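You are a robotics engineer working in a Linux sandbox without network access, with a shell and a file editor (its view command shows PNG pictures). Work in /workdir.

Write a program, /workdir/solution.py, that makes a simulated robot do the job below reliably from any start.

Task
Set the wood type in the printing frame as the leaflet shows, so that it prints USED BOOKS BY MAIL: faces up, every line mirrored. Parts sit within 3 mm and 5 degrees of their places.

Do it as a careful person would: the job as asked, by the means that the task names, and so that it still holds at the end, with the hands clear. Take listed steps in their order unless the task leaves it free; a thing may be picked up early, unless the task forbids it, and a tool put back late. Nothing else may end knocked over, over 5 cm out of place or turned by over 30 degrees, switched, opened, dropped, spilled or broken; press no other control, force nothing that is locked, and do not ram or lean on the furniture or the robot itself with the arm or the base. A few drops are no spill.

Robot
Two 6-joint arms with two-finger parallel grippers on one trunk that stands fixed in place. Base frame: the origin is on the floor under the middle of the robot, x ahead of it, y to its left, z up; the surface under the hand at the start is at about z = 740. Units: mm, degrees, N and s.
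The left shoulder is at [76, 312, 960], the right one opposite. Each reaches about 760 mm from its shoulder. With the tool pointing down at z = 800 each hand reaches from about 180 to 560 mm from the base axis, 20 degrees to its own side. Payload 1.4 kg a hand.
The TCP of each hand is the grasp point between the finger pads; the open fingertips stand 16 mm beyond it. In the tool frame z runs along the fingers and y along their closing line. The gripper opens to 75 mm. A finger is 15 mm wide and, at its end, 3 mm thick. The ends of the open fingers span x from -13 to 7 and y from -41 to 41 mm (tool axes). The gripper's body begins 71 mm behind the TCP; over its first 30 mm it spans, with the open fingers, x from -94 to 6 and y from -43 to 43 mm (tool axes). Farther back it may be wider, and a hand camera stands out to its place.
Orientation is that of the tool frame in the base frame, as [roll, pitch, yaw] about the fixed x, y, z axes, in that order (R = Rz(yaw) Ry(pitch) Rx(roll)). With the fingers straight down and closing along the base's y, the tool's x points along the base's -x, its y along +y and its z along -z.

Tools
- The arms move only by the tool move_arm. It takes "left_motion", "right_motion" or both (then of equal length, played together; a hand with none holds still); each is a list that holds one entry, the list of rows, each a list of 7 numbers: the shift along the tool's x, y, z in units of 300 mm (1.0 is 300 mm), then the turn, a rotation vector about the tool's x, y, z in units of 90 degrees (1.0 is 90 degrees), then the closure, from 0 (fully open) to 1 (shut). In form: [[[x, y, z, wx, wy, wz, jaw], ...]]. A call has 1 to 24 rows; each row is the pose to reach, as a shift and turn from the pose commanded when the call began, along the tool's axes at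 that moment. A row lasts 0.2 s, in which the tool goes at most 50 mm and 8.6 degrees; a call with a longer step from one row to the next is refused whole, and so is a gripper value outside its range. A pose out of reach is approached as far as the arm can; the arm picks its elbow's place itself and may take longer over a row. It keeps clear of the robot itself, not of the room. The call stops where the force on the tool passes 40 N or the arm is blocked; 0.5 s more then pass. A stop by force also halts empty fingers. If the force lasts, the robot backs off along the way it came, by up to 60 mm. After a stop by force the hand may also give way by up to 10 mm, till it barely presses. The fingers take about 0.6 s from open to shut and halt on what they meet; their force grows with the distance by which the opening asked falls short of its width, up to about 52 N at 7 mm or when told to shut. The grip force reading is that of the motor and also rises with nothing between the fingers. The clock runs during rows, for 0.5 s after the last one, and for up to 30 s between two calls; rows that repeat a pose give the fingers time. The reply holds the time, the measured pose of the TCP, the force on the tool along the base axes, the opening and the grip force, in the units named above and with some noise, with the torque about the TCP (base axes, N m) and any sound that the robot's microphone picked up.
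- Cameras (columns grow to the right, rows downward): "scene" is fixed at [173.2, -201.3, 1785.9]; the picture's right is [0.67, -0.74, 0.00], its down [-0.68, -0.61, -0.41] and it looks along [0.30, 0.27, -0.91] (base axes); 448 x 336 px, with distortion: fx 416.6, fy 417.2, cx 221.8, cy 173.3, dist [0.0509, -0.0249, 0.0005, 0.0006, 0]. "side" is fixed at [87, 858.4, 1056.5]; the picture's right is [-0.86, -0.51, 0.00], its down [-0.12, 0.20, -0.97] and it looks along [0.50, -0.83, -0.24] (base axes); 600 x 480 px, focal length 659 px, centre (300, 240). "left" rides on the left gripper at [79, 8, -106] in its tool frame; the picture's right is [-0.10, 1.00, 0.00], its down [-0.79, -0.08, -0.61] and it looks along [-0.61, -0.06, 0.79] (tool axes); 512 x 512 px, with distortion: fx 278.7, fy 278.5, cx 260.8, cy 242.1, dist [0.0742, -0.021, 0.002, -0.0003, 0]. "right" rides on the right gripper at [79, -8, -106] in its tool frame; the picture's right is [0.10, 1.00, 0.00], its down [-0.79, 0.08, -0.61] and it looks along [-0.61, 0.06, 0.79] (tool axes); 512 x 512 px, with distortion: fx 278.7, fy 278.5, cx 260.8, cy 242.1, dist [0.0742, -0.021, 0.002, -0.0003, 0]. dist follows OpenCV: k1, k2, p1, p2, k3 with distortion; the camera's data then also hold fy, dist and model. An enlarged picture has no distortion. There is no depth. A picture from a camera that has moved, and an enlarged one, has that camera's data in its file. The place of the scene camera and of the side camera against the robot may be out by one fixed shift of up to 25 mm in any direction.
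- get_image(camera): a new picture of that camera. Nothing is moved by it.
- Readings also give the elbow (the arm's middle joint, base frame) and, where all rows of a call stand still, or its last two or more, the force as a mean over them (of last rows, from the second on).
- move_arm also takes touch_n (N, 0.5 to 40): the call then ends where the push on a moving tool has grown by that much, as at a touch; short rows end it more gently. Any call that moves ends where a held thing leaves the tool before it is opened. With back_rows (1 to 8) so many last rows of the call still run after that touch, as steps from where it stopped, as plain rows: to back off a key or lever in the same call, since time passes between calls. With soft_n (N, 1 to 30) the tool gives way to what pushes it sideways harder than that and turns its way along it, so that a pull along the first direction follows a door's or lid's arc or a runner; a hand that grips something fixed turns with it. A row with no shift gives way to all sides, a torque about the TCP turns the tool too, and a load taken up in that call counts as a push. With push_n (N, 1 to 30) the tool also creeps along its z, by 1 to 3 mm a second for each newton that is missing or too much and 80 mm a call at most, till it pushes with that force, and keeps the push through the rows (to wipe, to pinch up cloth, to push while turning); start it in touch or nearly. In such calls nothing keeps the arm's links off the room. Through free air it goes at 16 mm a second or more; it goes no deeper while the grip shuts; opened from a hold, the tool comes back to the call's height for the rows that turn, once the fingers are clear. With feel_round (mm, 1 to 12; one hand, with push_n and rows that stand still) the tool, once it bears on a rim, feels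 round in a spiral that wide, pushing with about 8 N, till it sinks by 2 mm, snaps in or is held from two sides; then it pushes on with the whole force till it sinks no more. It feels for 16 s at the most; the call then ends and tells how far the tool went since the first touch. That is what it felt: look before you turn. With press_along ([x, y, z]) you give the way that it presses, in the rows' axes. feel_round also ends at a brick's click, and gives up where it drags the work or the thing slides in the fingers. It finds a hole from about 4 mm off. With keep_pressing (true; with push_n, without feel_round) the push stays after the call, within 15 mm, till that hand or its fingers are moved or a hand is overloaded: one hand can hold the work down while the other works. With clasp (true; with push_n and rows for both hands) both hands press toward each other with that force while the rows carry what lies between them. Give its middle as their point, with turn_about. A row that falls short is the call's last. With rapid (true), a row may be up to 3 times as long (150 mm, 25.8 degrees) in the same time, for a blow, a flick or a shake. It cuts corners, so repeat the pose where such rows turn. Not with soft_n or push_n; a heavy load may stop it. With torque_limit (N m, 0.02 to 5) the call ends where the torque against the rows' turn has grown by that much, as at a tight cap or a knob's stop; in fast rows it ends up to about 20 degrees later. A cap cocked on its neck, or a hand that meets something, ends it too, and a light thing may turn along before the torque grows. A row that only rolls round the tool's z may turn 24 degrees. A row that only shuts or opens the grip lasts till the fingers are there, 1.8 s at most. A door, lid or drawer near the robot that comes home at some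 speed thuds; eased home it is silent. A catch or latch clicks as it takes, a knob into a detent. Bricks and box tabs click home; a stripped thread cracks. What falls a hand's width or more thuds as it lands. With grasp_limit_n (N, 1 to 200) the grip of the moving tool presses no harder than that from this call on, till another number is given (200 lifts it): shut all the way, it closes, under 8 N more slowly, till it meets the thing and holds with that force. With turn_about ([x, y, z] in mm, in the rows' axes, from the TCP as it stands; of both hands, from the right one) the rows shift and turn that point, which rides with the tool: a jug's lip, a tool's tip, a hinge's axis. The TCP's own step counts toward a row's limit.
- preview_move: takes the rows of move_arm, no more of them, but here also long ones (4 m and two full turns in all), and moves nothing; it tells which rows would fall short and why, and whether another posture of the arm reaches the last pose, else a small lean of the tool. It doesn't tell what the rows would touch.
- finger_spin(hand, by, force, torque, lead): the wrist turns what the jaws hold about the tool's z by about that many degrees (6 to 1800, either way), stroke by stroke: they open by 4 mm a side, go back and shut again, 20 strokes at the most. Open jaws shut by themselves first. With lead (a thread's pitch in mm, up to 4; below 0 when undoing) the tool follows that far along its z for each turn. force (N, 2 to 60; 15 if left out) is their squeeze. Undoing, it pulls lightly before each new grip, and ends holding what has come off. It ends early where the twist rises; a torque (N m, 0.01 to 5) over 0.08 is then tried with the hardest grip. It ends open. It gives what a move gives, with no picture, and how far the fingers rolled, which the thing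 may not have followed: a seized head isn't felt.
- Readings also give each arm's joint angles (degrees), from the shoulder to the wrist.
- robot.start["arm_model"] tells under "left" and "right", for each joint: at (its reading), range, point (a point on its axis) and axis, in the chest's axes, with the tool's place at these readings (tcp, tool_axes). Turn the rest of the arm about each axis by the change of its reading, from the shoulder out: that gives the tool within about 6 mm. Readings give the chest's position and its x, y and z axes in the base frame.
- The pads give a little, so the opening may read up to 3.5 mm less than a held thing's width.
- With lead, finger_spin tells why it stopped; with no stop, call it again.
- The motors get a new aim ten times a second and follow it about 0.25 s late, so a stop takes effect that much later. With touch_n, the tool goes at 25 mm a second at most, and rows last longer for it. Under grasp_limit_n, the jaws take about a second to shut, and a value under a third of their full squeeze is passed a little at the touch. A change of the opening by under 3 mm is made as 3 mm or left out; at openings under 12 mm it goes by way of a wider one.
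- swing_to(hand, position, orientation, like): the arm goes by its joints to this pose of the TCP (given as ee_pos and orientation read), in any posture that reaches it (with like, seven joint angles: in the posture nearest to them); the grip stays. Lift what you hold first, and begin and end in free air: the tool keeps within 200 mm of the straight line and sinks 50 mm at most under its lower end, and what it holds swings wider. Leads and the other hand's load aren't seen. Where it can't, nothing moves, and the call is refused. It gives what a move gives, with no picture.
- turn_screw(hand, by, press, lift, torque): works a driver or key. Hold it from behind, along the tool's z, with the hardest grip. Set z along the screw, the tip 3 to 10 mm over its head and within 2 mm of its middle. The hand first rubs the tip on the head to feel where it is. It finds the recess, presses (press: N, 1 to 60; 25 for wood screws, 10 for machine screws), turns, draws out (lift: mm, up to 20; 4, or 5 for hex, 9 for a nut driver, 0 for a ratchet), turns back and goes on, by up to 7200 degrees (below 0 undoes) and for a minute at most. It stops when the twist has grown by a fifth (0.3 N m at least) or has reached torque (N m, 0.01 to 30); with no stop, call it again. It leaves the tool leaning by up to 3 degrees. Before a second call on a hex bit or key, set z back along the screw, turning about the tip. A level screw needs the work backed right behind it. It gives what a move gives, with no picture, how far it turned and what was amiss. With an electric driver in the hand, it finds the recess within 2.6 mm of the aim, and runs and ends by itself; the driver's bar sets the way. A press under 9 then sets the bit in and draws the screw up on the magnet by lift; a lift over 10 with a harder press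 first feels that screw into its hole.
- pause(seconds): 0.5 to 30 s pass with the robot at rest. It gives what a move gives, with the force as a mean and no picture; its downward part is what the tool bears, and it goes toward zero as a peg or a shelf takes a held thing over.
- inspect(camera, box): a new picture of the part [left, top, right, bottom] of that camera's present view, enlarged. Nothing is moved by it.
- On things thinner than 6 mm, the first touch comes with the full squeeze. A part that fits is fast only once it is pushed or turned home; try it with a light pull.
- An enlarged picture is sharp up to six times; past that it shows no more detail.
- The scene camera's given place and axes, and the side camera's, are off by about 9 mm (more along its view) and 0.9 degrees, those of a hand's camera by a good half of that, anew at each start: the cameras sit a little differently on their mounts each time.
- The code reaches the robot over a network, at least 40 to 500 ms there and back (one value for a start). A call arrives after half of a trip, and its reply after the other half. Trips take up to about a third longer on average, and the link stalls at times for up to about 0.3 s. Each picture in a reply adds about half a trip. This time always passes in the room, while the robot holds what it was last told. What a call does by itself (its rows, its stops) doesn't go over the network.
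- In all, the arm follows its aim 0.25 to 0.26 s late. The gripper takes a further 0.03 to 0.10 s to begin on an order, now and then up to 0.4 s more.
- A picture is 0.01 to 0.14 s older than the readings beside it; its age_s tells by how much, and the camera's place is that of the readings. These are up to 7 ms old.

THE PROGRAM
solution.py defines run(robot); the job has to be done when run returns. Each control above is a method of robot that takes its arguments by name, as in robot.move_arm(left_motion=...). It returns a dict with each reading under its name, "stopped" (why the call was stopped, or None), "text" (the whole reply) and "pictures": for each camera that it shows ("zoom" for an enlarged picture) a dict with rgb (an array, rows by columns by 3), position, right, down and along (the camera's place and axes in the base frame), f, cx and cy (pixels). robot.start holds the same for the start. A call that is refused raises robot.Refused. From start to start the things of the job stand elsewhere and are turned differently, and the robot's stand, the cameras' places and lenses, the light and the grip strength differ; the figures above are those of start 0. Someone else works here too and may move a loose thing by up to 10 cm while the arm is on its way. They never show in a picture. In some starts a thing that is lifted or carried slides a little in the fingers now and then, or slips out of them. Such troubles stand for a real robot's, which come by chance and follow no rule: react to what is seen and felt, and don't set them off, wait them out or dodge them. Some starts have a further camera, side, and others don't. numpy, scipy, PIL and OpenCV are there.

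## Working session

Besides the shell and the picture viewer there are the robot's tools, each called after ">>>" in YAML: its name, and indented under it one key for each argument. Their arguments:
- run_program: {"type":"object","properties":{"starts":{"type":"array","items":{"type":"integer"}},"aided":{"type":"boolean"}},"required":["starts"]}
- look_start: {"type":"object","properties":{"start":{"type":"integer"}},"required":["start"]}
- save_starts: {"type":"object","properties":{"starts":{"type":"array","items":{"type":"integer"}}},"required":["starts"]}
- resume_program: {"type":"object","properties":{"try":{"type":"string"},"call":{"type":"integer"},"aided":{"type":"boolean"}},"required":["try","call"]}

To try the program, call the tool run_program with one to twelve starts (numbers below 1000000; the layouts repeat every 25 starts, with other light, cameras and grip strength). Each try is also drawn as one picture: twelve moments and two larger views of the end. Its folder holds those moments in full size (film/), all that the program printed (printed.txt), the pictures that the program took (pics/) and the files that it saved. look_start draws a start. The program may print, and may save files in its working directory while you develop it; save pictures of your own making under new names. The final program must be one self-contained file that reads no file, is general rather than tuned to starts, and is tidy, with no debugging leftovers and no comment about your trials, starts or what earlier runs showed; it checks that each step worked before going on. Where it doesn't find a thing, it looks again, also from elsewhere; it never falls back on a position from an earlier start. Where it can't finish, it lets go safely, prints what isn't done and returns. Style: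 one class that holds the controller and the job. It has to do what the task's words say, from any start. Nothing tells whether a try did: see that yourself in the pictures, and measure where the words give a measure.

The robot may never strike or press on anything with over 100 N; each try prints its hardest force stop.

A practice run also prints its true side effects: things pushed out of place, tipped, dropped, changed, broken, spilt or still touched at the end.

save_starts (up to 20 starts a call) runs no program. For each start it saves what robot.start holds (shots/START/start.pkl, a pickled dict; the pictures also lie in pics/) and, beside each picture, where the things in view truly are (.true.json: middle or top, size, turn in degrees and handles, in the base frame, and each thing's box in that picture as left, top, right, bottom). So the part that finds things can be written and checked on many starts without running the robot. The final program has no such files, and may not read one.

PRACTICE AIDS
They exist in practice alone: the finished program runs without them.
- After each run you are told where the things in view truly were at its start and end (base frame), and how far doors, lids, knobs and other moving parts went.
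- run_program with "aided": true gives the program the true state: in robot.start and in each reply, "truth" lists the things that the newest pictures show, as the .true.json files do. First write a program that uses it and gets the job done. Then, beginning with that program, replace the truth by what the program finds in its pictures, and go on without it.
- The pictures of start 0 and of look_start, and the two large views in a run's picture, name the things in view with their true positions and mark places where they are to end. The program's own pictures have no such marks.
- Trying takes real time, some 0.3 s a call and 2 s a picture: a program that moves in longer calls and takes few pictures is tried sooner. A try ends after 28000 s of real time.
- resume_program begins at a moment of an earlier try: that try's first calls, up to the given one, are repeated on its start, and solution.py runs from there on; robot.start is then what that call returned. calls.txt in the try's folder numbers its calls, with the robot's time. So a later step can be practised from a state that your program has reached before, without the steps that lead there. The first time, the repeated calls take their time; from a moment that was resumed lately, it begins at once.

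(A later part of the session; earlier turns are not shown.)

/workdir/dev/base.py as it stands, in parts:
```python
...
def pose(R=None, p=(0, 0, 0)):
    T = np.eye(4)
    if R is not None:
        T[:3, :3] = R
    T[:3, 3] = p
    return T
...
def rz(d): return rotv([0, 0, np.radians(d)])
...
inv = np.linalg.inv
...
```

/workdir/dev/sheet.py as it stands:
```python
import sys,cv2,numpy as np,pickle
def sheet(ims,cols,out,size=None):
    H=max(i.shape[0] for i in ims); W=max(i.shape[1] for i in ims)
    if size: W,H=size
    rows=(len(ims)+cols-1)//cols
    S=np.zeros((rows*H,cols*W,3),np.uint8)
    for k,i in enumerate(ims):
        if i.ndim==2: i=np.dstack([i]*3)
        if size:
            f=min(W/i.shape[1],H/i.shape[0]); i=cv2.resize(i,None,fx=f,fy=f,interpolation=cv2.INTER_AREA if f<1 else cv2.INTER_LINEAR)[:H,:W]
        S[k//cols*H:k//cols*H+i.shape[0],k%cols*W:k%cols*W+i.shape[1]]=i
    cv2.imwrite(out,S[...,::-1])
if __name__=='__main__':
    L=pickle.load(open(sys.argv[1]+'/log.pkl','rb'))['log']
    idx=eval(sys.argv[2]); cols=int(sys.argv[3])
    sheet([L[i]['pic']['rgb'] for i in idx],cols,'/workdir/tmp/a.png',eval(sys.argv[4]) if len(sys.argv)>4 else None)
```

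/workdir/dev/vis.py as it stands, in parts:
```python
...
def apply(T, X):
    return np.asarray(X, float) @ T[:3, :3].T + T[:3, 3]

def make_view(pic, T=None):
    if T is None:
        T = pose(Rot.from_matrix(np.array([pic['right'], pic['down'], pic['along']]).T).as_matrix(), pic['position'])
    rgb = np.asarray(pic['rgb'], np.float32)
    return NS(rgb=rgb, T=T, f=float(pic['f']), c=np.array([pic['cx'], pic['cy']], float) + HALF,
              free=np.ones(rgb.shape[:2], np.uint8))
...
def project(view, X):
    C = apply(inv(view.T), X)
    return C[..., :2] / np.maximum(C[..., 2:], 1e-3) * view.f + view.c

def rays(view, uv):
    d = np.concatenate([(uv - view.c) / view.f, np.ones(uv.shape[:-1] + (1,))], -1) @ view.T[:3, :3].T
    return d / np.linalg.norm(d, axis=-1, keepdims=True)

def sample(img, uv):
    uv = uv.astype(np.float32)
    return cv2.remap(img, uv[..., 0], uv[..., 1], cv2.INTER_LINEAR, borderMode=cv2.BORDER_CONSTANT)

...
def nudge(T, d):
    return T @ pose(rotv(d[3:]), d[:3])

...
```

View /workdir/start0/pics/000_scene.png

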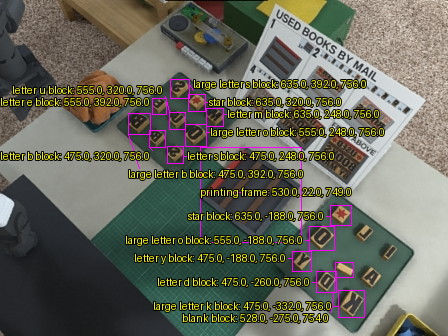

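```bash
cd /workdir; python3 dev/sheet.py runs/008_start0 "range(0,36,2)" 6 "(300,300)"; python3 -c "
import pickle
L=pickle.load(open('runs/008_start0/log.pkl','rb'))['log']
for i,l in enumerate(L): print(i,l['cam'],l['tag'],l['box'],round(l['pic']['f']),l['pic']['rgb'].shape, l['pic']['position'])
"
```

```text
0 left tray 475 248 [20, 0, 500, 480] 309 (512, 512, 3) [473.7 248.2 961.7]
1 left block 475 248 [np.float64(158.64838221122116), np.float64(87.33477591281135), np.float64(262.64838221122113), np.float64(191.33477591281135)] 1387 (512, 512, 3) [473.2 247.8 961.7]
2 left tray 475 320 [20, 0, 500, 480] 309 (512, 512, 3) [476.2 320.4 959.6]
3 left block 475 320 [np.float64(159.14819728304144), np.float64(92.43627061912002), np.float64(263.14819728304144), np.float64(196.43627061912002)] 1387 (512, 512, 3) [476.1 320.4 959.5]
4 left tray 475 392 [20, 0, 500, 480] 309 (512, 512, 3) [475.5 391.9 960.2]
5 left block 475 392 [np.float64(129.48102114164166), np.float64(72.08436324773734), np.float64(233.48102114164166), np.float64(176.08436324773734)] 1395 (512, 512, 3) [475.5 391.9 960.2]
6 left tray 555 248 [20, 0, 500, 480] 309 (512, 512, 3) [553.8 248.5 958.7]
7 left block 555 248 [np.float64(151.36673719263305), np.float64(12.520056771415426), np.float64(255.36673719263305), np.float64(116.52005677141543)] 1401 (512, 512, 3) [553.8 248.5 958.9]
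8 left tray 555 320 [20, 0, 500, 480] 309 (512, 512, 3) [550.8 319.9 963.7]
9 left block 555 320 [np.float64(174.5897785484873), np.float64(14.703270017514456), np.float64(278.5897785484873), np.float64(118.70327001751446)] 1396 (512, 512, 3) [550.8 320.  963.3]
10 left tray 555 392 [20, 0, 500, 480] 309 (512, 512, 3) [555.7 392.3 965.4]
11 left block 555 392 [np.float64(204.64960240254504), np.float64(22.055012831933908), np.float64(308.64960240254504), np.float64(126.05501283193391)] 1390 (512, 512, 3) [555.7 392.3 965.3]
12 left tray 635 248 [20, 0, 500, 480] 309 (512, 512, 3) [631.9 247.8 966.4]
13 left block 635 248 [np.float64(181.45406958840425), np.float64(80.98973765773295), np.float64(285.45406958840425), np.float64(184.98973765773295)] 1382 (512, 512, 3) [631.9 247.9 966.9]
14 left tray 635 320 [20, 0, 500, 480] 309 (512, 512, 3) [630.1 319.9 956.6]
15 left block 635 320 [np.float64(177.85713356023786), np.float64(91.1738358234663), np.float64(281.85713356023786), np.float64(195.1738358234663)] 1382 (512, 512, 3) [630.1 319.6 956.2]
16 left tray 635 392 [20, 0, 500, 480] 309 (512, 512, 3) [631.5 392.5 966.2]
17 left block 635 392 [np.float64(105.06508064071619), np.float64(35.701686989351685), np.float64(209.0650806407162), np.float64(139.70168698935169)] 1405 (512, 512, 3) [631.6 392.7 965.6]
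18 left tray 475 248 [20, 0, 500, 480] 309 (512, 512, 3) [473.4 247.2 973.9]
19 left block 475 248 [np.float64(217.03394295865854), np.float64(59.08881870223357), np.float64(321.03394295865854), np.float64(163.08881870223357)] 1382 (512, 512, 3) [473.7 247.5 974.3]
20 left tray 475 320 [20, 0, 500, 480] 309 (512, 512, 3) [475.  320.2 965.1]
21 left block 475 320 [np.float64(264.64553254198023), np.float64(67.69757867438108), np.float64(368.64553254198023), np.float64(171.69757867438108)] 1390 (512, 512, 3) [475.1 319.8 965. ]
22 left tray 475 392 [20, 0, 500, 480] 309 (512, 512, 3) [473.6 391.6 964.3]
23 left block 475 392 [np.float64(248.34296567236487), np.float64(40.020651215582575), np.float64(352.34296567236487), np.float64(144.02065121558257)] 1390 (512, 512, 3) [473.7 391.8 964.4]
24 left tray 555 248 [20, 0, 500, 480] 309 (512, 512, 3) [552.3 247.4 969.3]
25 left block 555 248 [np.float64(271.6464413020262), np.float64(102.02390037817494), np.float64(375.6464413020262), np.float64(206.02390037817494)] 1387 (512, 512, 3) [552.7 248.2 968.7]
26 left tray 555 320 [20, 0, 500, 480] 309 (512, 512, 3) [551.  319.5 958.2]
27 left block 555 320 [np.float64(238.77214534320638), np.float64(103.63490191899265), np.float64(342.7721453432064), np.float64(207.63490191899265)] 1380 (512, 512, 3) [550.9 319.5 958.1]
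28 left tray 555 392 [20, 0, 500, 480] 309 (512, 512, 3) [553.5 392.4 958.5]
29 left block 555 392 [np.float64(226.15195535809522), np.float64(68.91029073582968), np.float64(330.1519553580952), np.float64(172.91029073582968)] 1381 (512, 512, 3) [553.4 392.2 958.1]
30 left tray 635 248 [20, 0, 500, 480] 309 (512, 512, 3) [633.5 246.6 968.9]
31 left block 635 248 [np.float64(344.6412084572354), np.float64(18.12783094279891), np.float64(448.6412084572354), np.float64(122.12783094279891)] 1416 (512, 512, 3) [633.3 246.7 967.8]
32 left tray 635 320 [20, 0, 500, 480] 309 (512, 512, 3) [624.6 319.3 957. ]
33 left block 635 320 [np.float64(287.0942128681072), 0, np.float64(391.0942128681072), 104] 1404 (512, 512, 3) [625.1 319.2 957.7]
34 left tray 635 392 [20, 0, 500, 480] 309 (512, 512, 3) [599.9 391.5 969.4]
35 left block 635 392 [np.float64(214.3284237064894), np.float64(26.366517892805916), np.float64(318.3284237064894), np.float64(130.36651789280592)] 1388 (512, 512, 3) [599.9 391.6 969.5]
36 right tray 475 -332 [20, 0, 500, 480] 309 (512, 512, 3) [ 475.7 -332.3  960.5]
37 right block 475 -332 [np.float64(149.58627130177285), np.float64(98.36426953982345), np.float64(253.58627130177285), np.float64(202.36426953982345)] 1388 (512, 512, 3) [ 475.6 -332.3  960.6]
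38 right tray 475 -260 [20, 0, 500, 480] 309 (512, 512, 3) [ 472.7 -259.9  959.1]
39 right block 475 -260 [np.float64(161.8029156798254), np.float64(81.3222825055376), np.float64(265.8029156798254), np.float64(185.3222825055376)] 1387 (512, 512, 3) [ 472.6 -259.9  959.1]
40 right tray 475 -188 [20, 0, 500, 480] 309 (512, 512, 3) [ 474.2 -188.5  973.8]
41 right block 475 -188 [np.float64(172.0308124258099), np.float64(109.11699921931464), np.float64(276.0308124258099), np.float64(213.11699921931464)] 1381 (512, 512, 3) [ 474.3 -188.5  973.8]
42 right tray 555 -332 [20, 0, 500, 480] 309 (512, 512, 3) [ 551.4 -333.1  961.9]
43 right block 555 -332 [np.float64(178.842096420534), np.float64(27.221182692564895), np.float64(282.842096420534), np.float64(131.2211826925649)] 1391 (512, 512, 3) [ 551.5 -333.1  961.9]
44 right tray 555 -260 [20, 0, 500, 480] 309 (512, 512, 3) [ 552.  -260.2  957.8]
45 right block 555 -260 [np.float64(145.28376314659374), np.float64(133.2075992755918), np.float64(249.28376314659374), np.float64(237.2075992755918)] 1383 (512, 512, 3) [ 551.9 -260.2  957.6]
46 right tray 555 -188 [20, 0, 500, 480] 309 (512, 512, 3) [ 554.  -187.7  970.7]
47 right block 555 -188 [np.float64(159.4838825939525), np.float64(78.04282211625872), np.float64(263.4838825939525), np.float64(182.04282211625872)] 1388 (512, 512, 3) [ 554.  -187.7  970.9]
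48 right tray 635 -332 [20, 0, 500, 480] 309 (512, 512, 3) [ 627.  -332.3  965.5]
49 right block 635 -332 [np.float64(139.46094756021736), np.float64(95.48868765782291), np.float64(243.46094756021736), np.float64(199.4886876578229)] 1391 (512, 512, 3) [ 627.2 -332.6  965.1]
50 right tray 635 -260 [20, 0, 500, 480] 309 (512, 512, 3) [ 632.7 -260.6  974.8]
51 right block 635 -260 [np.float64(80.48960023266068), np.float64(75.91297517108002), np.float64(184.48960023266068), np.float64(179.91297517108)] 1403 (512, 512, 3) [ 632.7 -260.6  974.7]
52 right tray 635 -188 [20, 0, 500, 480] 309 (512, 512, 3) [ 625.5 -188.2  963. ]
53 right block 635 -188 [np.float64(100.08530743023044), np.float64(44.65361981304022), np.float64(204.08530743023044), np.float64(148.65361981304022)] 1406 (512, 512, 3) [ 625.4 -188.2  963.1]
54 right tray 475 -332 [20, 0, 500, 480] 309 (512, 512, 3) [ 474.6 -332.6  963.3]
55 right block 475 -332 [np.float64(210.16620779845425), np.float64(81.98742288232111), np.float64(314.16620779845425), np.float64(185.9874228823211)] 1379 (512, 512, 3) [ 474.6 -332.6  963.4]
56 right tray 475 -260 [20, 0, 500, 480] 309 (512, 512, 3) [ 472.9 -260.7  959.6]
57 right block 475 -260 [np.float64(233.89683240424597), np.float64(74.01574247926959), np.float64(337.89683240424597), np.float64(178.0157424792696)] 1382 (512, 512, 3) [ 473.  -260.7  959.6]
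58 right tray 475 -188 [20, 0, 500, 480] 309 (512, 512, 3) [ 472.9 -189.3  957.2]
59 right block 475 -188 [np.float64(325.6634866751823), np.float64(17.64487862753981), np.float64(429.6634866751823), np.float64(121.64487862753981)] 1410 (512, 512, 3) [ 472.9 -189.3  957. ]
60 right tray 555 -332 [20, 0, 500, 480] 309 (512, 512, 3) [ 552.9 -332.7  960.3]
61 right block 555 -332 [np.float64(226.4920809254158), np.float64(107.35549844113228), np.float64(330.4920809254158), np.float64(211.35549844113228)] 1378 (512, 512, 3) [ 553.  -333.5  959.9]
62 right tray 555 -260 [20, 0, 500, 480] 309 (512, 512, 3) [ 552.8 -260.9  968.9]
63 right block 555 -260 [np.float64(330.15224902563466), np.float64(8.351670113145644), np.float64(434.15224902563466), np.float64(112.35167011314564)] 1413 (512, 512, 3) [ 552.8 -260.9  969.1]
64 right tray 555 -188 [20, 0, 500, 480] 309 (512, 512, 3) [ 553.5 -189.2  959. ]
65 right block 555 -188 [np.float64(303.86723875749794), np.float64(74.18226539907016), np.float64(407.86723875749794), np.float64(178.18226539907016)] 1399 (512, 512, 3) [ 553.5 -189.2  958.9]
66 right tray 635 -332 [20, 0, 500, 480] 309 (512, 512, 3) [ 625.2 -333.7  969. ]
67 right block 635 -332 [np.float64(237.12268930136253), np.float64(68.86061708739342), np.float64(341.1226893013625), np.float64(172.86061708739342)] 1383 (512, 512, 3) [ 625.2 -333.8  969.1]
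68 right tray 635 -260 [20, 0, 500, 480] 309 (512, 512, 3) [ 626.1 -261.8  966.7]
69 right block 635 -260 [np.float64(242.4874193267624), np.float64(22.40125776239097), np.float64(346.4874193267624), np.float64(126.40125776239097)] 1392 (512, 512, 3) [ 626.1 -261.7  966.7]
70 right tray 635 -188 [20, 0, 500, 480] 309 (512, 512, 3) [ 619.3 -189.7  963.8]
71 right block 635 -188 [np.float64(263.79551372627674), np.float64(61.13552031188104), np.float64(367.79551372627674), np.float64(165.13552031188104)] 1391 (512, 512, 3) [ 619.3 -189.5  963.5]
72 side side [np.float64(310.28082859625187), np.float64(222.6041970227572), np.float64(530.2808285962519), np.float64(382.6041970227572)] 1798 (480, 600, 3) [  87.   858.4 1056.5]
```

View /workdir/tmp/a.png

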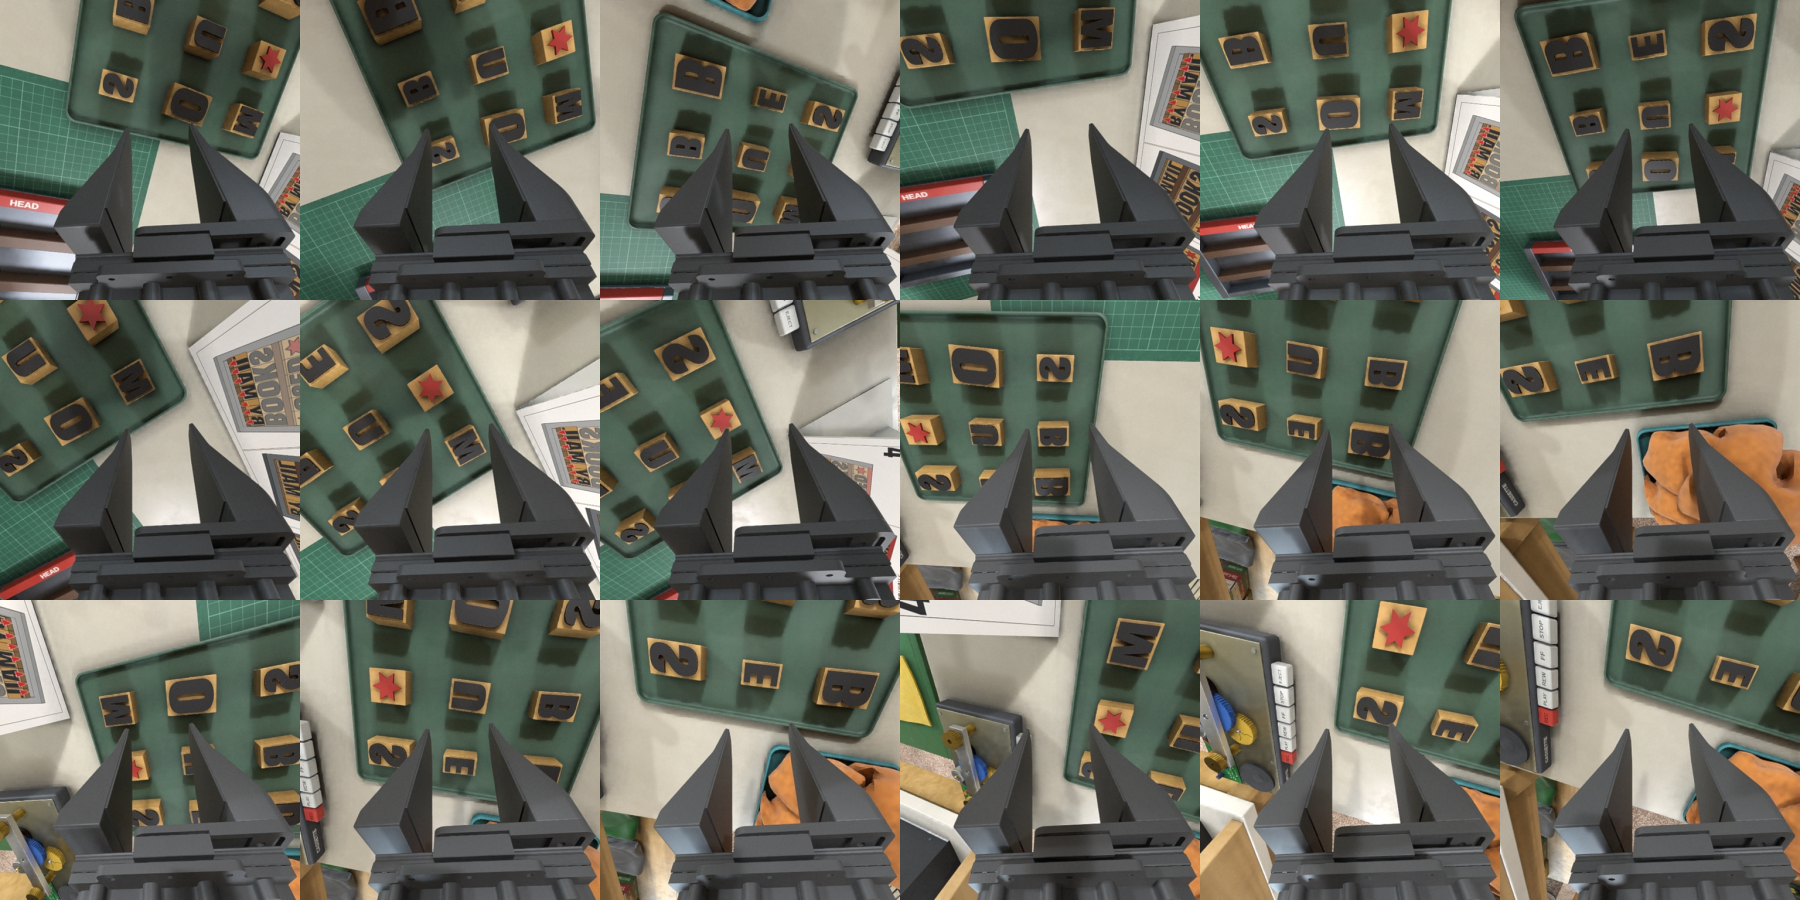

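```bash
cd /workdir; python3 dev/sheet.py runs/008_start0 "list(range(1,18,2))+list(range(37,54,2))" 6 "(300,300)"; cp tmp/a.png tmp/b.png;  python3 dev/sheet.py runs/008_start0 "[72]" 1 "(1200,960)"
```

```text
(no output)
```

View /workdir/tmp/b.png

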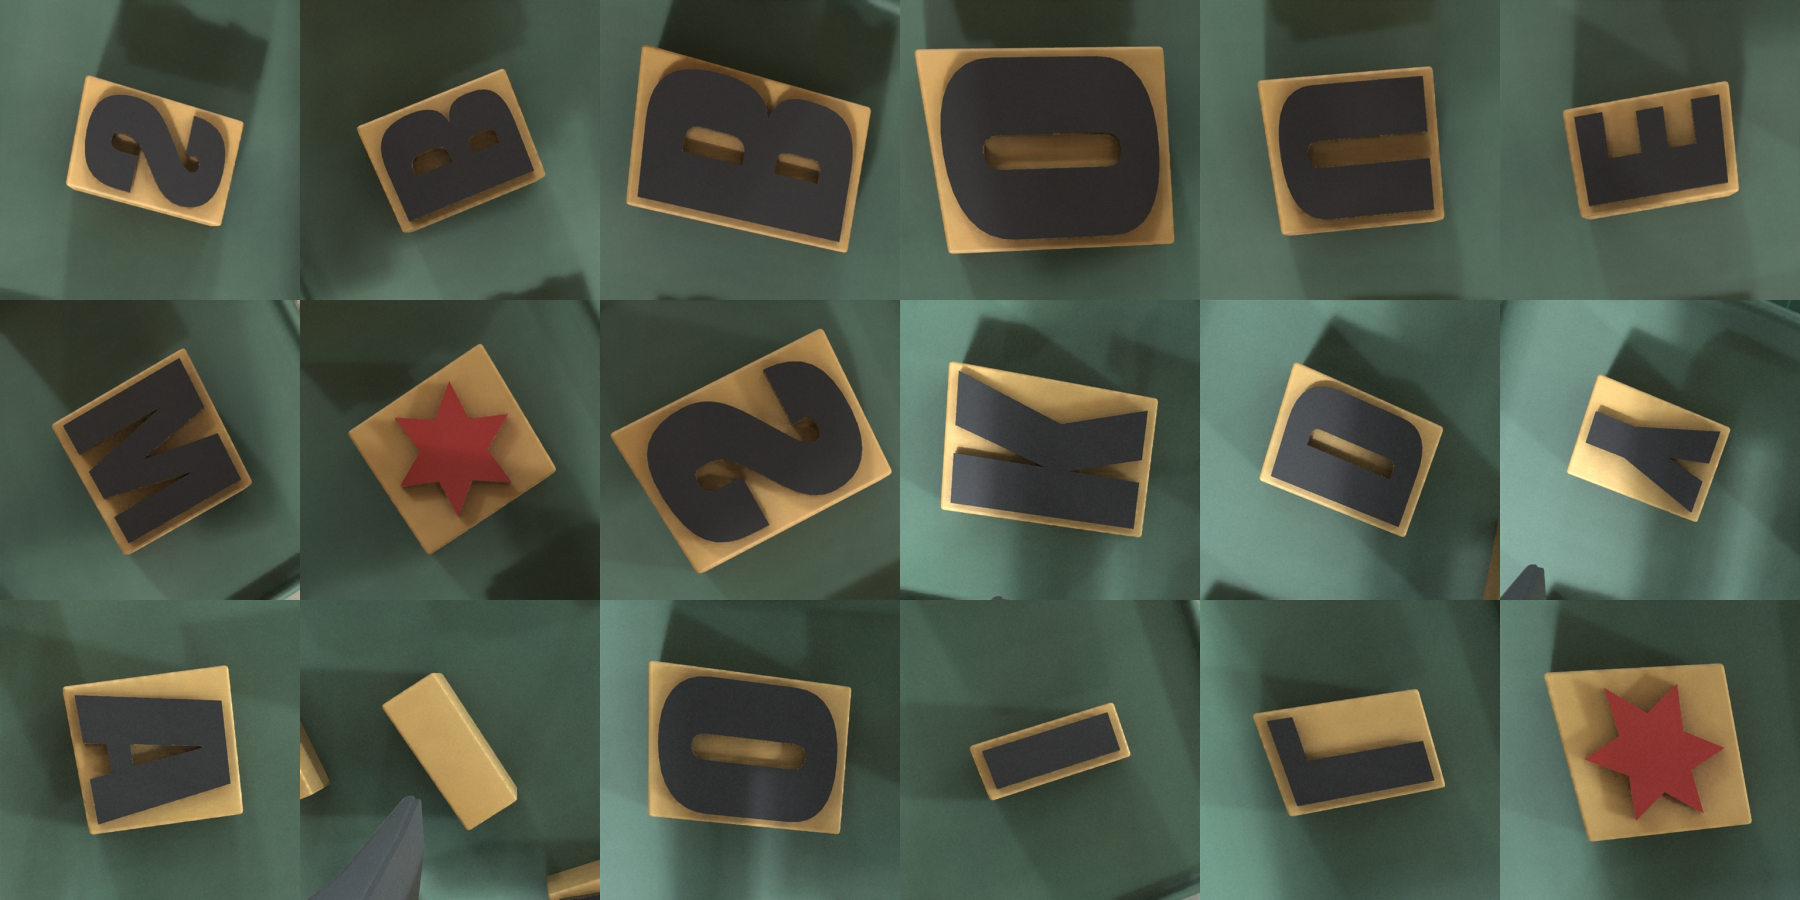

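View /workdir/tmp/a.png

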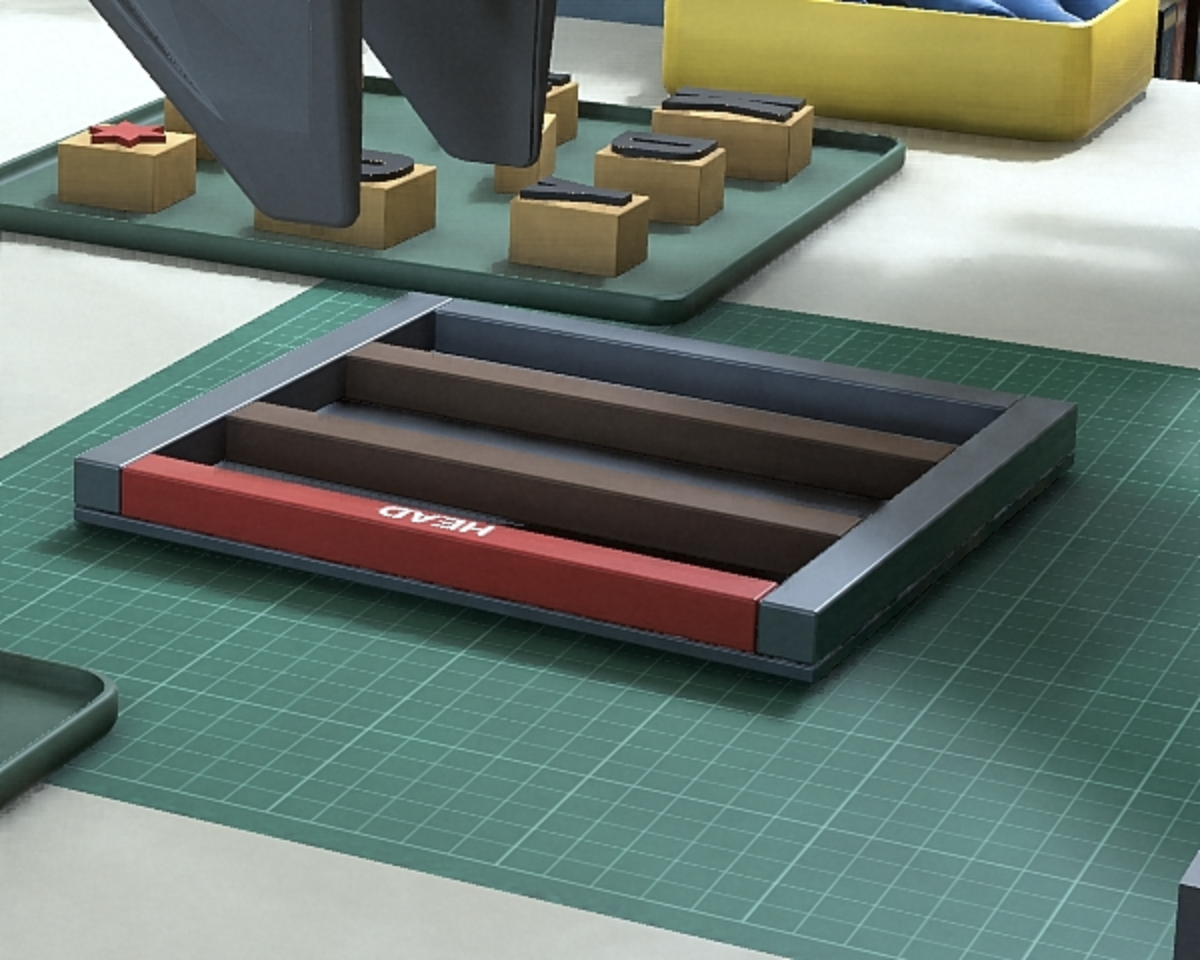

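```bash
cd /workdir; cat > dev/t_blocks.py <<'EOF'
exec(open('/workdir/dev/t_frame.py').read().split("if __name__")[0])
from scipy.optimize import least_squares
L8=pickle.load(open('/workdir/runs/008_start0/log.pkl','rb'))['log']
grid={(475,248):('s',24,36),(475,320):('b',25,36),(475,392):('B',32,48),(555,248):('O',35,48),(555,320):('u',28,36),(555,392):('e',21,36),(635,248):('m',34,36),(635,320):('*',32,36),(635,392):('S',29,48),
(475,-332):('K',33,48),(475,-260):('d',27,36),(475,-188):('y',26,36),(555,-332):('a',29,36),(555,-260):('_',15,36),(555,-188):('O',35,48),(635,-332):('i',13,36),(635,-260):('l',21,36),(635,-188):('*',32,36)}
res_all={}; ims=[]
for l in L8:
    if not l['tag'].startswith('block'): continue
    x,y=map(int,l['tag'].split()[1:]); name,w,d=grid[x,y]
    if name=='_': continue
    v=make_view(l['pic'])
    im=cv2.GaussianBlur(v.rgb,(0,0),1.0)
    m=(im[...,0]>0.93*im[...,1]).astype(np.uint8)
    m=cv2.morphologyEx(m,cv2.MORPH_OPEN,np.ones((5,5)))
    nn,lab,st,ce=cv2.connectedComponentsWithStats(m)
    k=min([i for i in range(1,nn) if st[i,4]>5000],key=lambda i:np.linalg.norm(ce[i]-256))
    hull=cv2.convexHull(np.argwhere(lab==k)[:,::-1].astype(np.int32))[:,0].astype(float)
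    D_=rays(v,hull); P=v.T[:3,3]+D_*((764-v.T[2,3])/D_[:,2:])
    (cx,cy),(a,b),ang=cv2.minAreaRect(P[:,:2].astype(np.float32))
    ang=(ang+45)%90-45
    T=pose(rz(ang-90),[cx,cy,744])
    sc=np.sqrt(w*d/(a*b)); T[:3,3]=v.T[:3,3]+(apply(T,[0,0,20])-v.T[:3,3])*sc-[0,0,20]
    # top face edges by colour
    def corners(p): 
        return apply(nudge(T,np.r_[p[:3],np.radians(p[3:6])]),[[-p[6]/2,-d/2,20],[p[6]/2,-d/2,20],[p[6]/2,d/2,20],[-p[6]/2,d/2,20]])
    p=np.r_[np.zeros(6),w]
    for reach in (14,6,4):
        C=project(v,corners(p)); pts=[]
        for i in range(4):
            a_,b_=C[i],C[(i+1)%4]; t=(b_-a_)/np.linalg.norm(b_-a_); n=np.array([t[1],-t[0]])
            if n@(a_-C.mean(0))<0: n=-n
            s=np.arange(-reach,reach+.01,.25)
            base=a_+np.linspace(.08,.92,40)[:,None]*(b_-a_)
            pr=sample(im,base[:,None]+s[:,None]*n)
            f=pr[...,0]-pr[...,1]
            g=-(f[:,4:]-f[:,:-4]); j=g.argmax(1)
            pts.append(base+(s[2:-2][j])[:,None]*n)
        def r(p):
            C=project(v,corners(p)); o=[]
            for i in range(4):
                a_,b_=C[i],C[(i+1)%4]; t=(b_-a_)/np.linalg.norm(b_-a_); n=np.array([t[1],-t[0]])
                o.append((pts[i]-a_)@n)
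            return np.r_[np.concatenate(o),p[3:5]/3]
        sol=least_squares(r,p,loss='cauchy',f_scale=.5); p=sol.x
    Tb=nudge(T,np.r_[p[:3],np.radians(p[3:6])])
    eye=apply(inv(Tb),v.T[:3,3])
    print(name,w,round(p[6],2),p[3:5],eye,round(np.median(abs(sol.fun)),2))
    g=np.arange(-250,251)*.1
    X=np.stack([*np.meshgrid(g,g),np.full((501,501),23.)],-1)
    R=sample(v.rgb,project(v,apply(Tb,X)))
    res_all.setdefault(name,[]).append((p[6],R,eye)); ims.append(R[::-1].astype(np.uint8))
pickle.dump(res_all,open('/workdir/tmp/rect.pkl','wb'))
sheet(ims,9,'/workdir/tmp/a.png',(200,200))
EOF
python3 dev/t_blocks.py | sort
```

```text
* 32 31.76 [-0.17 -0.08] [  2.61 -21.25 222.3 ] 0.21
* 32 32.03 [ 0.57 -4.28] [  6.15  -7.96 202.79] 0.23
* 32 32.04 [ 0.03 -1.21] [  0.7  -11.43 231.42] 0.23
* 32 32.13 [-0.36 -4.38] [ 18.23 -11.29 215.42] 0.1
B 32 34.98 [ 3.74 -3.68] [ 17.48  13.74 218.8 ] 0.25
B 32 36.61 [-7.59 16.06] [-52.19 -25.68 185.45] 1.18
K 33 32.28 [-0.83  0.81] [ -3.97  -6.39 225.5 ] 0.22
K 33 33.07 [-0.68 -0.84] [  2.97   0.38 227.8 ] 0.22
O 35 35.04 [-0.19 -0.37] [  4.37  -8.64 219.85] 0.21
O 35 35.06 [-0.55 -0.8 ] [  0.14  -2.51 239.06] 0.02
O 35 35.07 [-1.05 -3.66] [ 17.13  -3.7  219.42] 0.23
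O 35 35.09 [-0.42 -4.47] [ 11.41   0.01 211.51] 0.22
S 29 28.63 [ 0.91 -4.18] [  6.22 -31.78 210.  ] 0.22
S 29 29.19 [-0.02 -4.  ] [ 15.52  -8.34 224.5 ] 0.19
a 29 29.01 [-0.94 -1.22] [  3.44  -3.77 229.94] 0.21
a 29 29.07 [-0.67 -0.75] [  4.97  -8.   222.78] 0.19
b 25 25.08 [ 0.17 -3.43] [  3.47  -0.25 207.54] 0.23
b 25 25.32 [-0.79 -3.23] [ 13.7   -3.61 219.13] 0.17
d 27 27.05 [-0.03 -0.15] [ -0.41  -6.85 220.96] 0.21
d 27 27.05 [-0.3 -0.9] [  0.71  -1.94 225.6 ] 0.2
e 21 21.08 [ 0.86 -3.83] [  7.31  -0.26 200.48] 0.22
e 21 21.57 [-0.39 -3.  ] [ 14.5   -1.   226.37] 0.19
i 13 13.11 [-0.41 -1.31] [  6.83  -9.47 233.23] 0.2
i 13 13.24 [-0.08 -0.74] [  8.12 -13.73 232.21] 0.18
l 21 22.04 [-0.23 -1.13] [  2.56  -5.88 242.3 ] 0.18
l 21 22.05 [-1.07  0.54] [  2.44 -15.89 229.01] 0.18
m 34 34.04 [ 0.61 -4.43] [  9.06   2.07 212.07] 0.04
m 34 34.27 [-0.73 -4.04] [ 20.03  -9.55 226.86] 0.21
s 24 24.11 [-0.42 -4.59] [  8.29  -3.46 216.55] 0.23
s 24 24.54 [-1.17 -3.  ] [ 16.17  -1.18 218.67] 0.2
u 28 28.1 [ 0.33 -4.96] [ 11.51  -2.53 199.53] 0.22
u 28 28.32 [-0.51 -3.66] [ 16.58  -5.87 223.74] 0.23
y 26 26.03 [-0.18 -0.52] [  0.65   0.04 240.28] 0.2
y 26 26.08 [ 0.45 -0.45] [  4.74  -7.97 217.81] 0.13
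```

View /workdir/tmp/a.png

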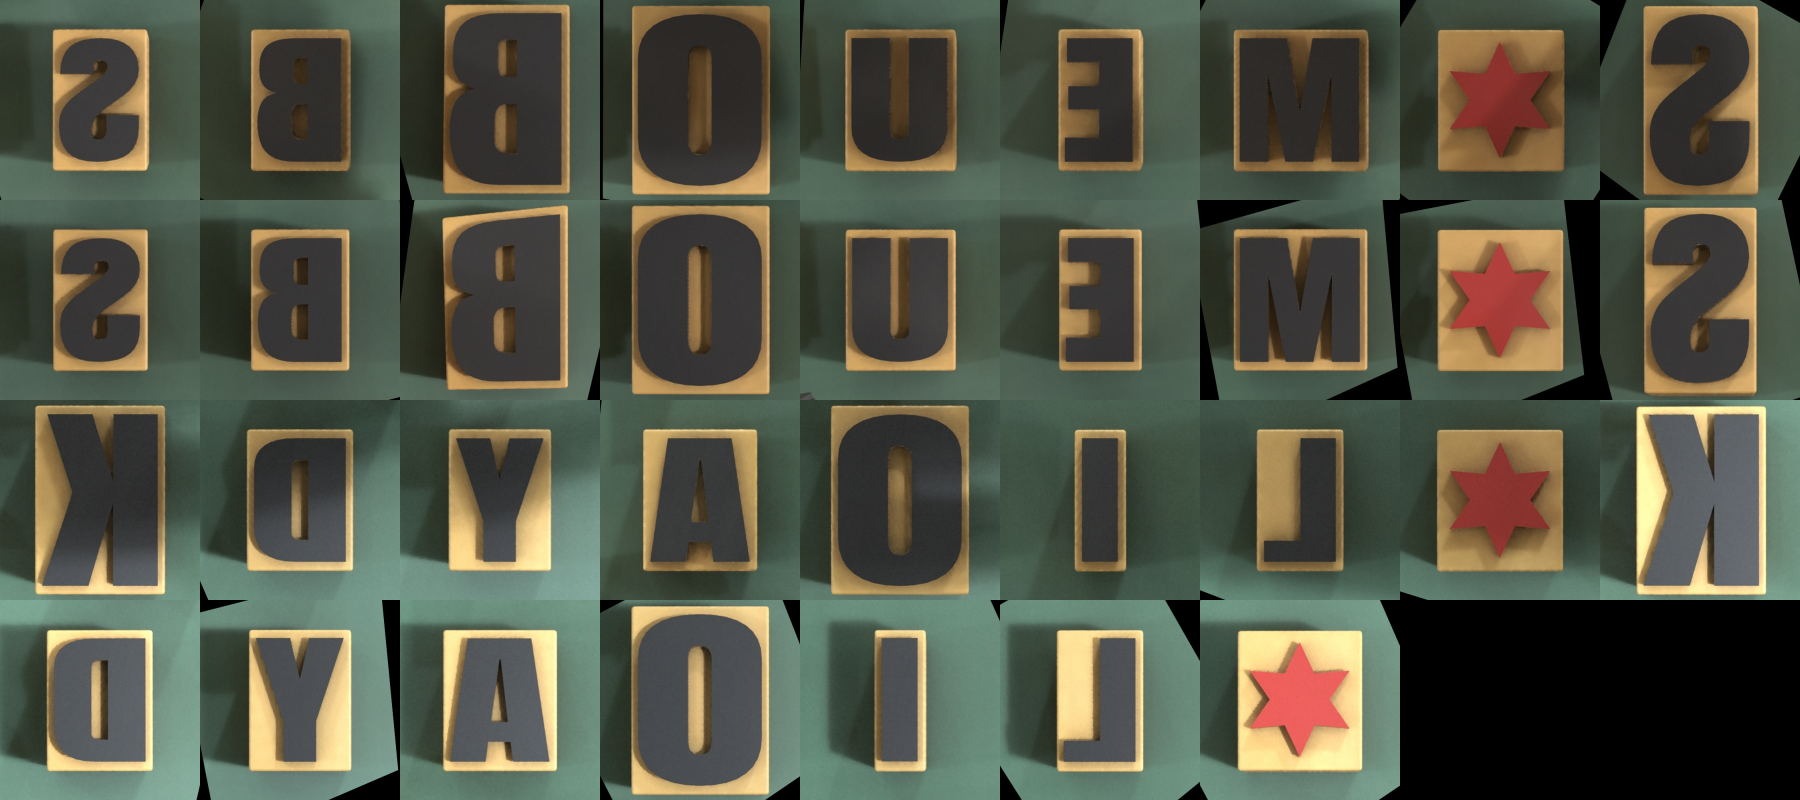

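```bash
cd /workdir; cat > dev/t_glyph.py <<'EOF'
import pickle,numpy as np,cv2,sys
sys.path.insert(0,'/workdir/dev')
from sheet import sheet
R=pickle.load(open('/workdir/tmp/rect.pkl','rb'))
W=dict(s=24,b=25,B=32,O=35,u=28,e=21,m=34,S=29,K=33,d=27,y=26,a=29,i=13,l=22); W['*']=32
out={};ims=[]
for n,lst in R.items():
    for k,(w,im,eye) in enumerate(lst):
        if abs(w-W[n])>.35 and n!='B': continue
        im=cv2.GaussianBlur(im,(0,0),1.2)
        d=48 if n.isupper() else 36
        g=np.arange(-250,251)*.1; x,y=np.meshgrid(g,g)
        inside=(abs(x)<W[n]/2-.9)&(abs(y)<d/2-.9)
        if n=='*': f=im[...,0]*.55-im[...,1]; f=f/np.percentile(f[inside],90)
        else:
            c=im[...,0]-im[...,2]; lo=np.percentile(c[inside],15)
            near=cv2.dilate(c,np.ones((11,11))); f=.4-(c-lo)/np.maximum(near-lo,25)
        m=((f>0)&inside).astype(np.uint8)
        m=cv2.morphologyEx(m,cv2.MORPH_OPEN,np.ones((3,3)))
        cs,_=cv2.findContours(m,cv2.RETR_LIST,cv2.CHAIN_APPROX_NONE)
        cs=[c for c in cs if cv2.contourArea(c)>300]
        b=np.vstack(cs)[:,0]/10-25
        print(n,k,W[n],b.min(0).round(1),b.max(0).round(1),[len(cv2.approxPolyDP(c,1.6,True)) for c in cs])
        v=np.clip(im,0,255).astype(np.uint8).copy(); cv2.polylines(v,[cv2.approxPolyDP(c,1.6,True) for c in cs],True,(0,255,0),1); ims.append(v[::-1])
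        out.setdefault(n,[]).append(m)
pickle.dump(out,open('/workdir/tmp/gm.pkl','wb'))
sheet(ims,7,'/workdir/tmp/a.png',(280,280))
EOF
python3 dev/t_glyph.py
```

```text
s 1 24 [ -9.9 -15.4] [ 9.9 15.4] [55]
b 0 25 [-10.6 -15.4] [10.3 15.4] [11, 11, 25]
b 1 25 [-10.5 -15.4] [10.3 15.4] [10, 12, 23]
B 0 32 [-15. -23.] [15. 23.] [11, 11, 30, 5]
B 1 32 [-15. -23.] [15. 23.] [11, 11, 29, 13]
O 0 35 [-15.5 -21.4] [15.4 21.4] [18, 33]
O 1 35 [-15.5 -21.4] [15.4 21.4] [15, 33]
O 2 35 [-15.5 -21.4] [15.4 21.3] [15, 32]
O 3 35 [-15.5 -21.4] [15.4 21.4] [16, 33]
u 0 28 [-12.1 -15.4] [11.8 15.4] [28]
u 1 28 [-11.9 -15.4] [11.9 15.5] [26]
e 1 21 [ -8.5 -15.4] [ 8.4 15.5] [22]
m 0 34 [-15.  -15.4] [14.8 15.4] [40]
m 1 34 [-15.  -15.4] [14.9 15.5] [30]
* 0 32 [-12.3 -14.2] [12.4 14.1] [23]
* 1 32 [-12.3 -14.2] [12.3 14.1] [22]
* 2 32 [-12.3 -14.1] [12.3 14.1] [18]
* 3 32 [-12.2 -13.8] [12. 14.] [19]
S 0 29 [-12.5 -21.4] [12.3 21.4] [64]
K 0 33 [-14.3 -21.4] [14.4 21.4] [21]
d 0 27 [-11.4 -15.4] [11.4 15.4] [10, 15]
d 1 27 [-11.5 -15.3] [11.3 15.4] [10, 16]
y 0 26 [-10.7 -15.4] [10.7 15.3] [16]
y 1 26 [-10.9 -15.4] [10.7 15.5] [13]
a 0 29 [-12.3 -15.4] [12.3 15.4] [12, 14]
a 1 29 [-12.4 -15.4] [12.2 15.4] [9, 14]
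i 0 13 [ -4.5 -15.4] [ 4.4 15.4] [8]
i 1 13 [ -4.6 -15.3] [ 4.3 15.5] [8]
l 0 22 [ -8.9 -15.4] [ 8.9 15.4] [9]
l 1 22 [ -9.  -15.4] [ 8.8 15.4] [11]
```

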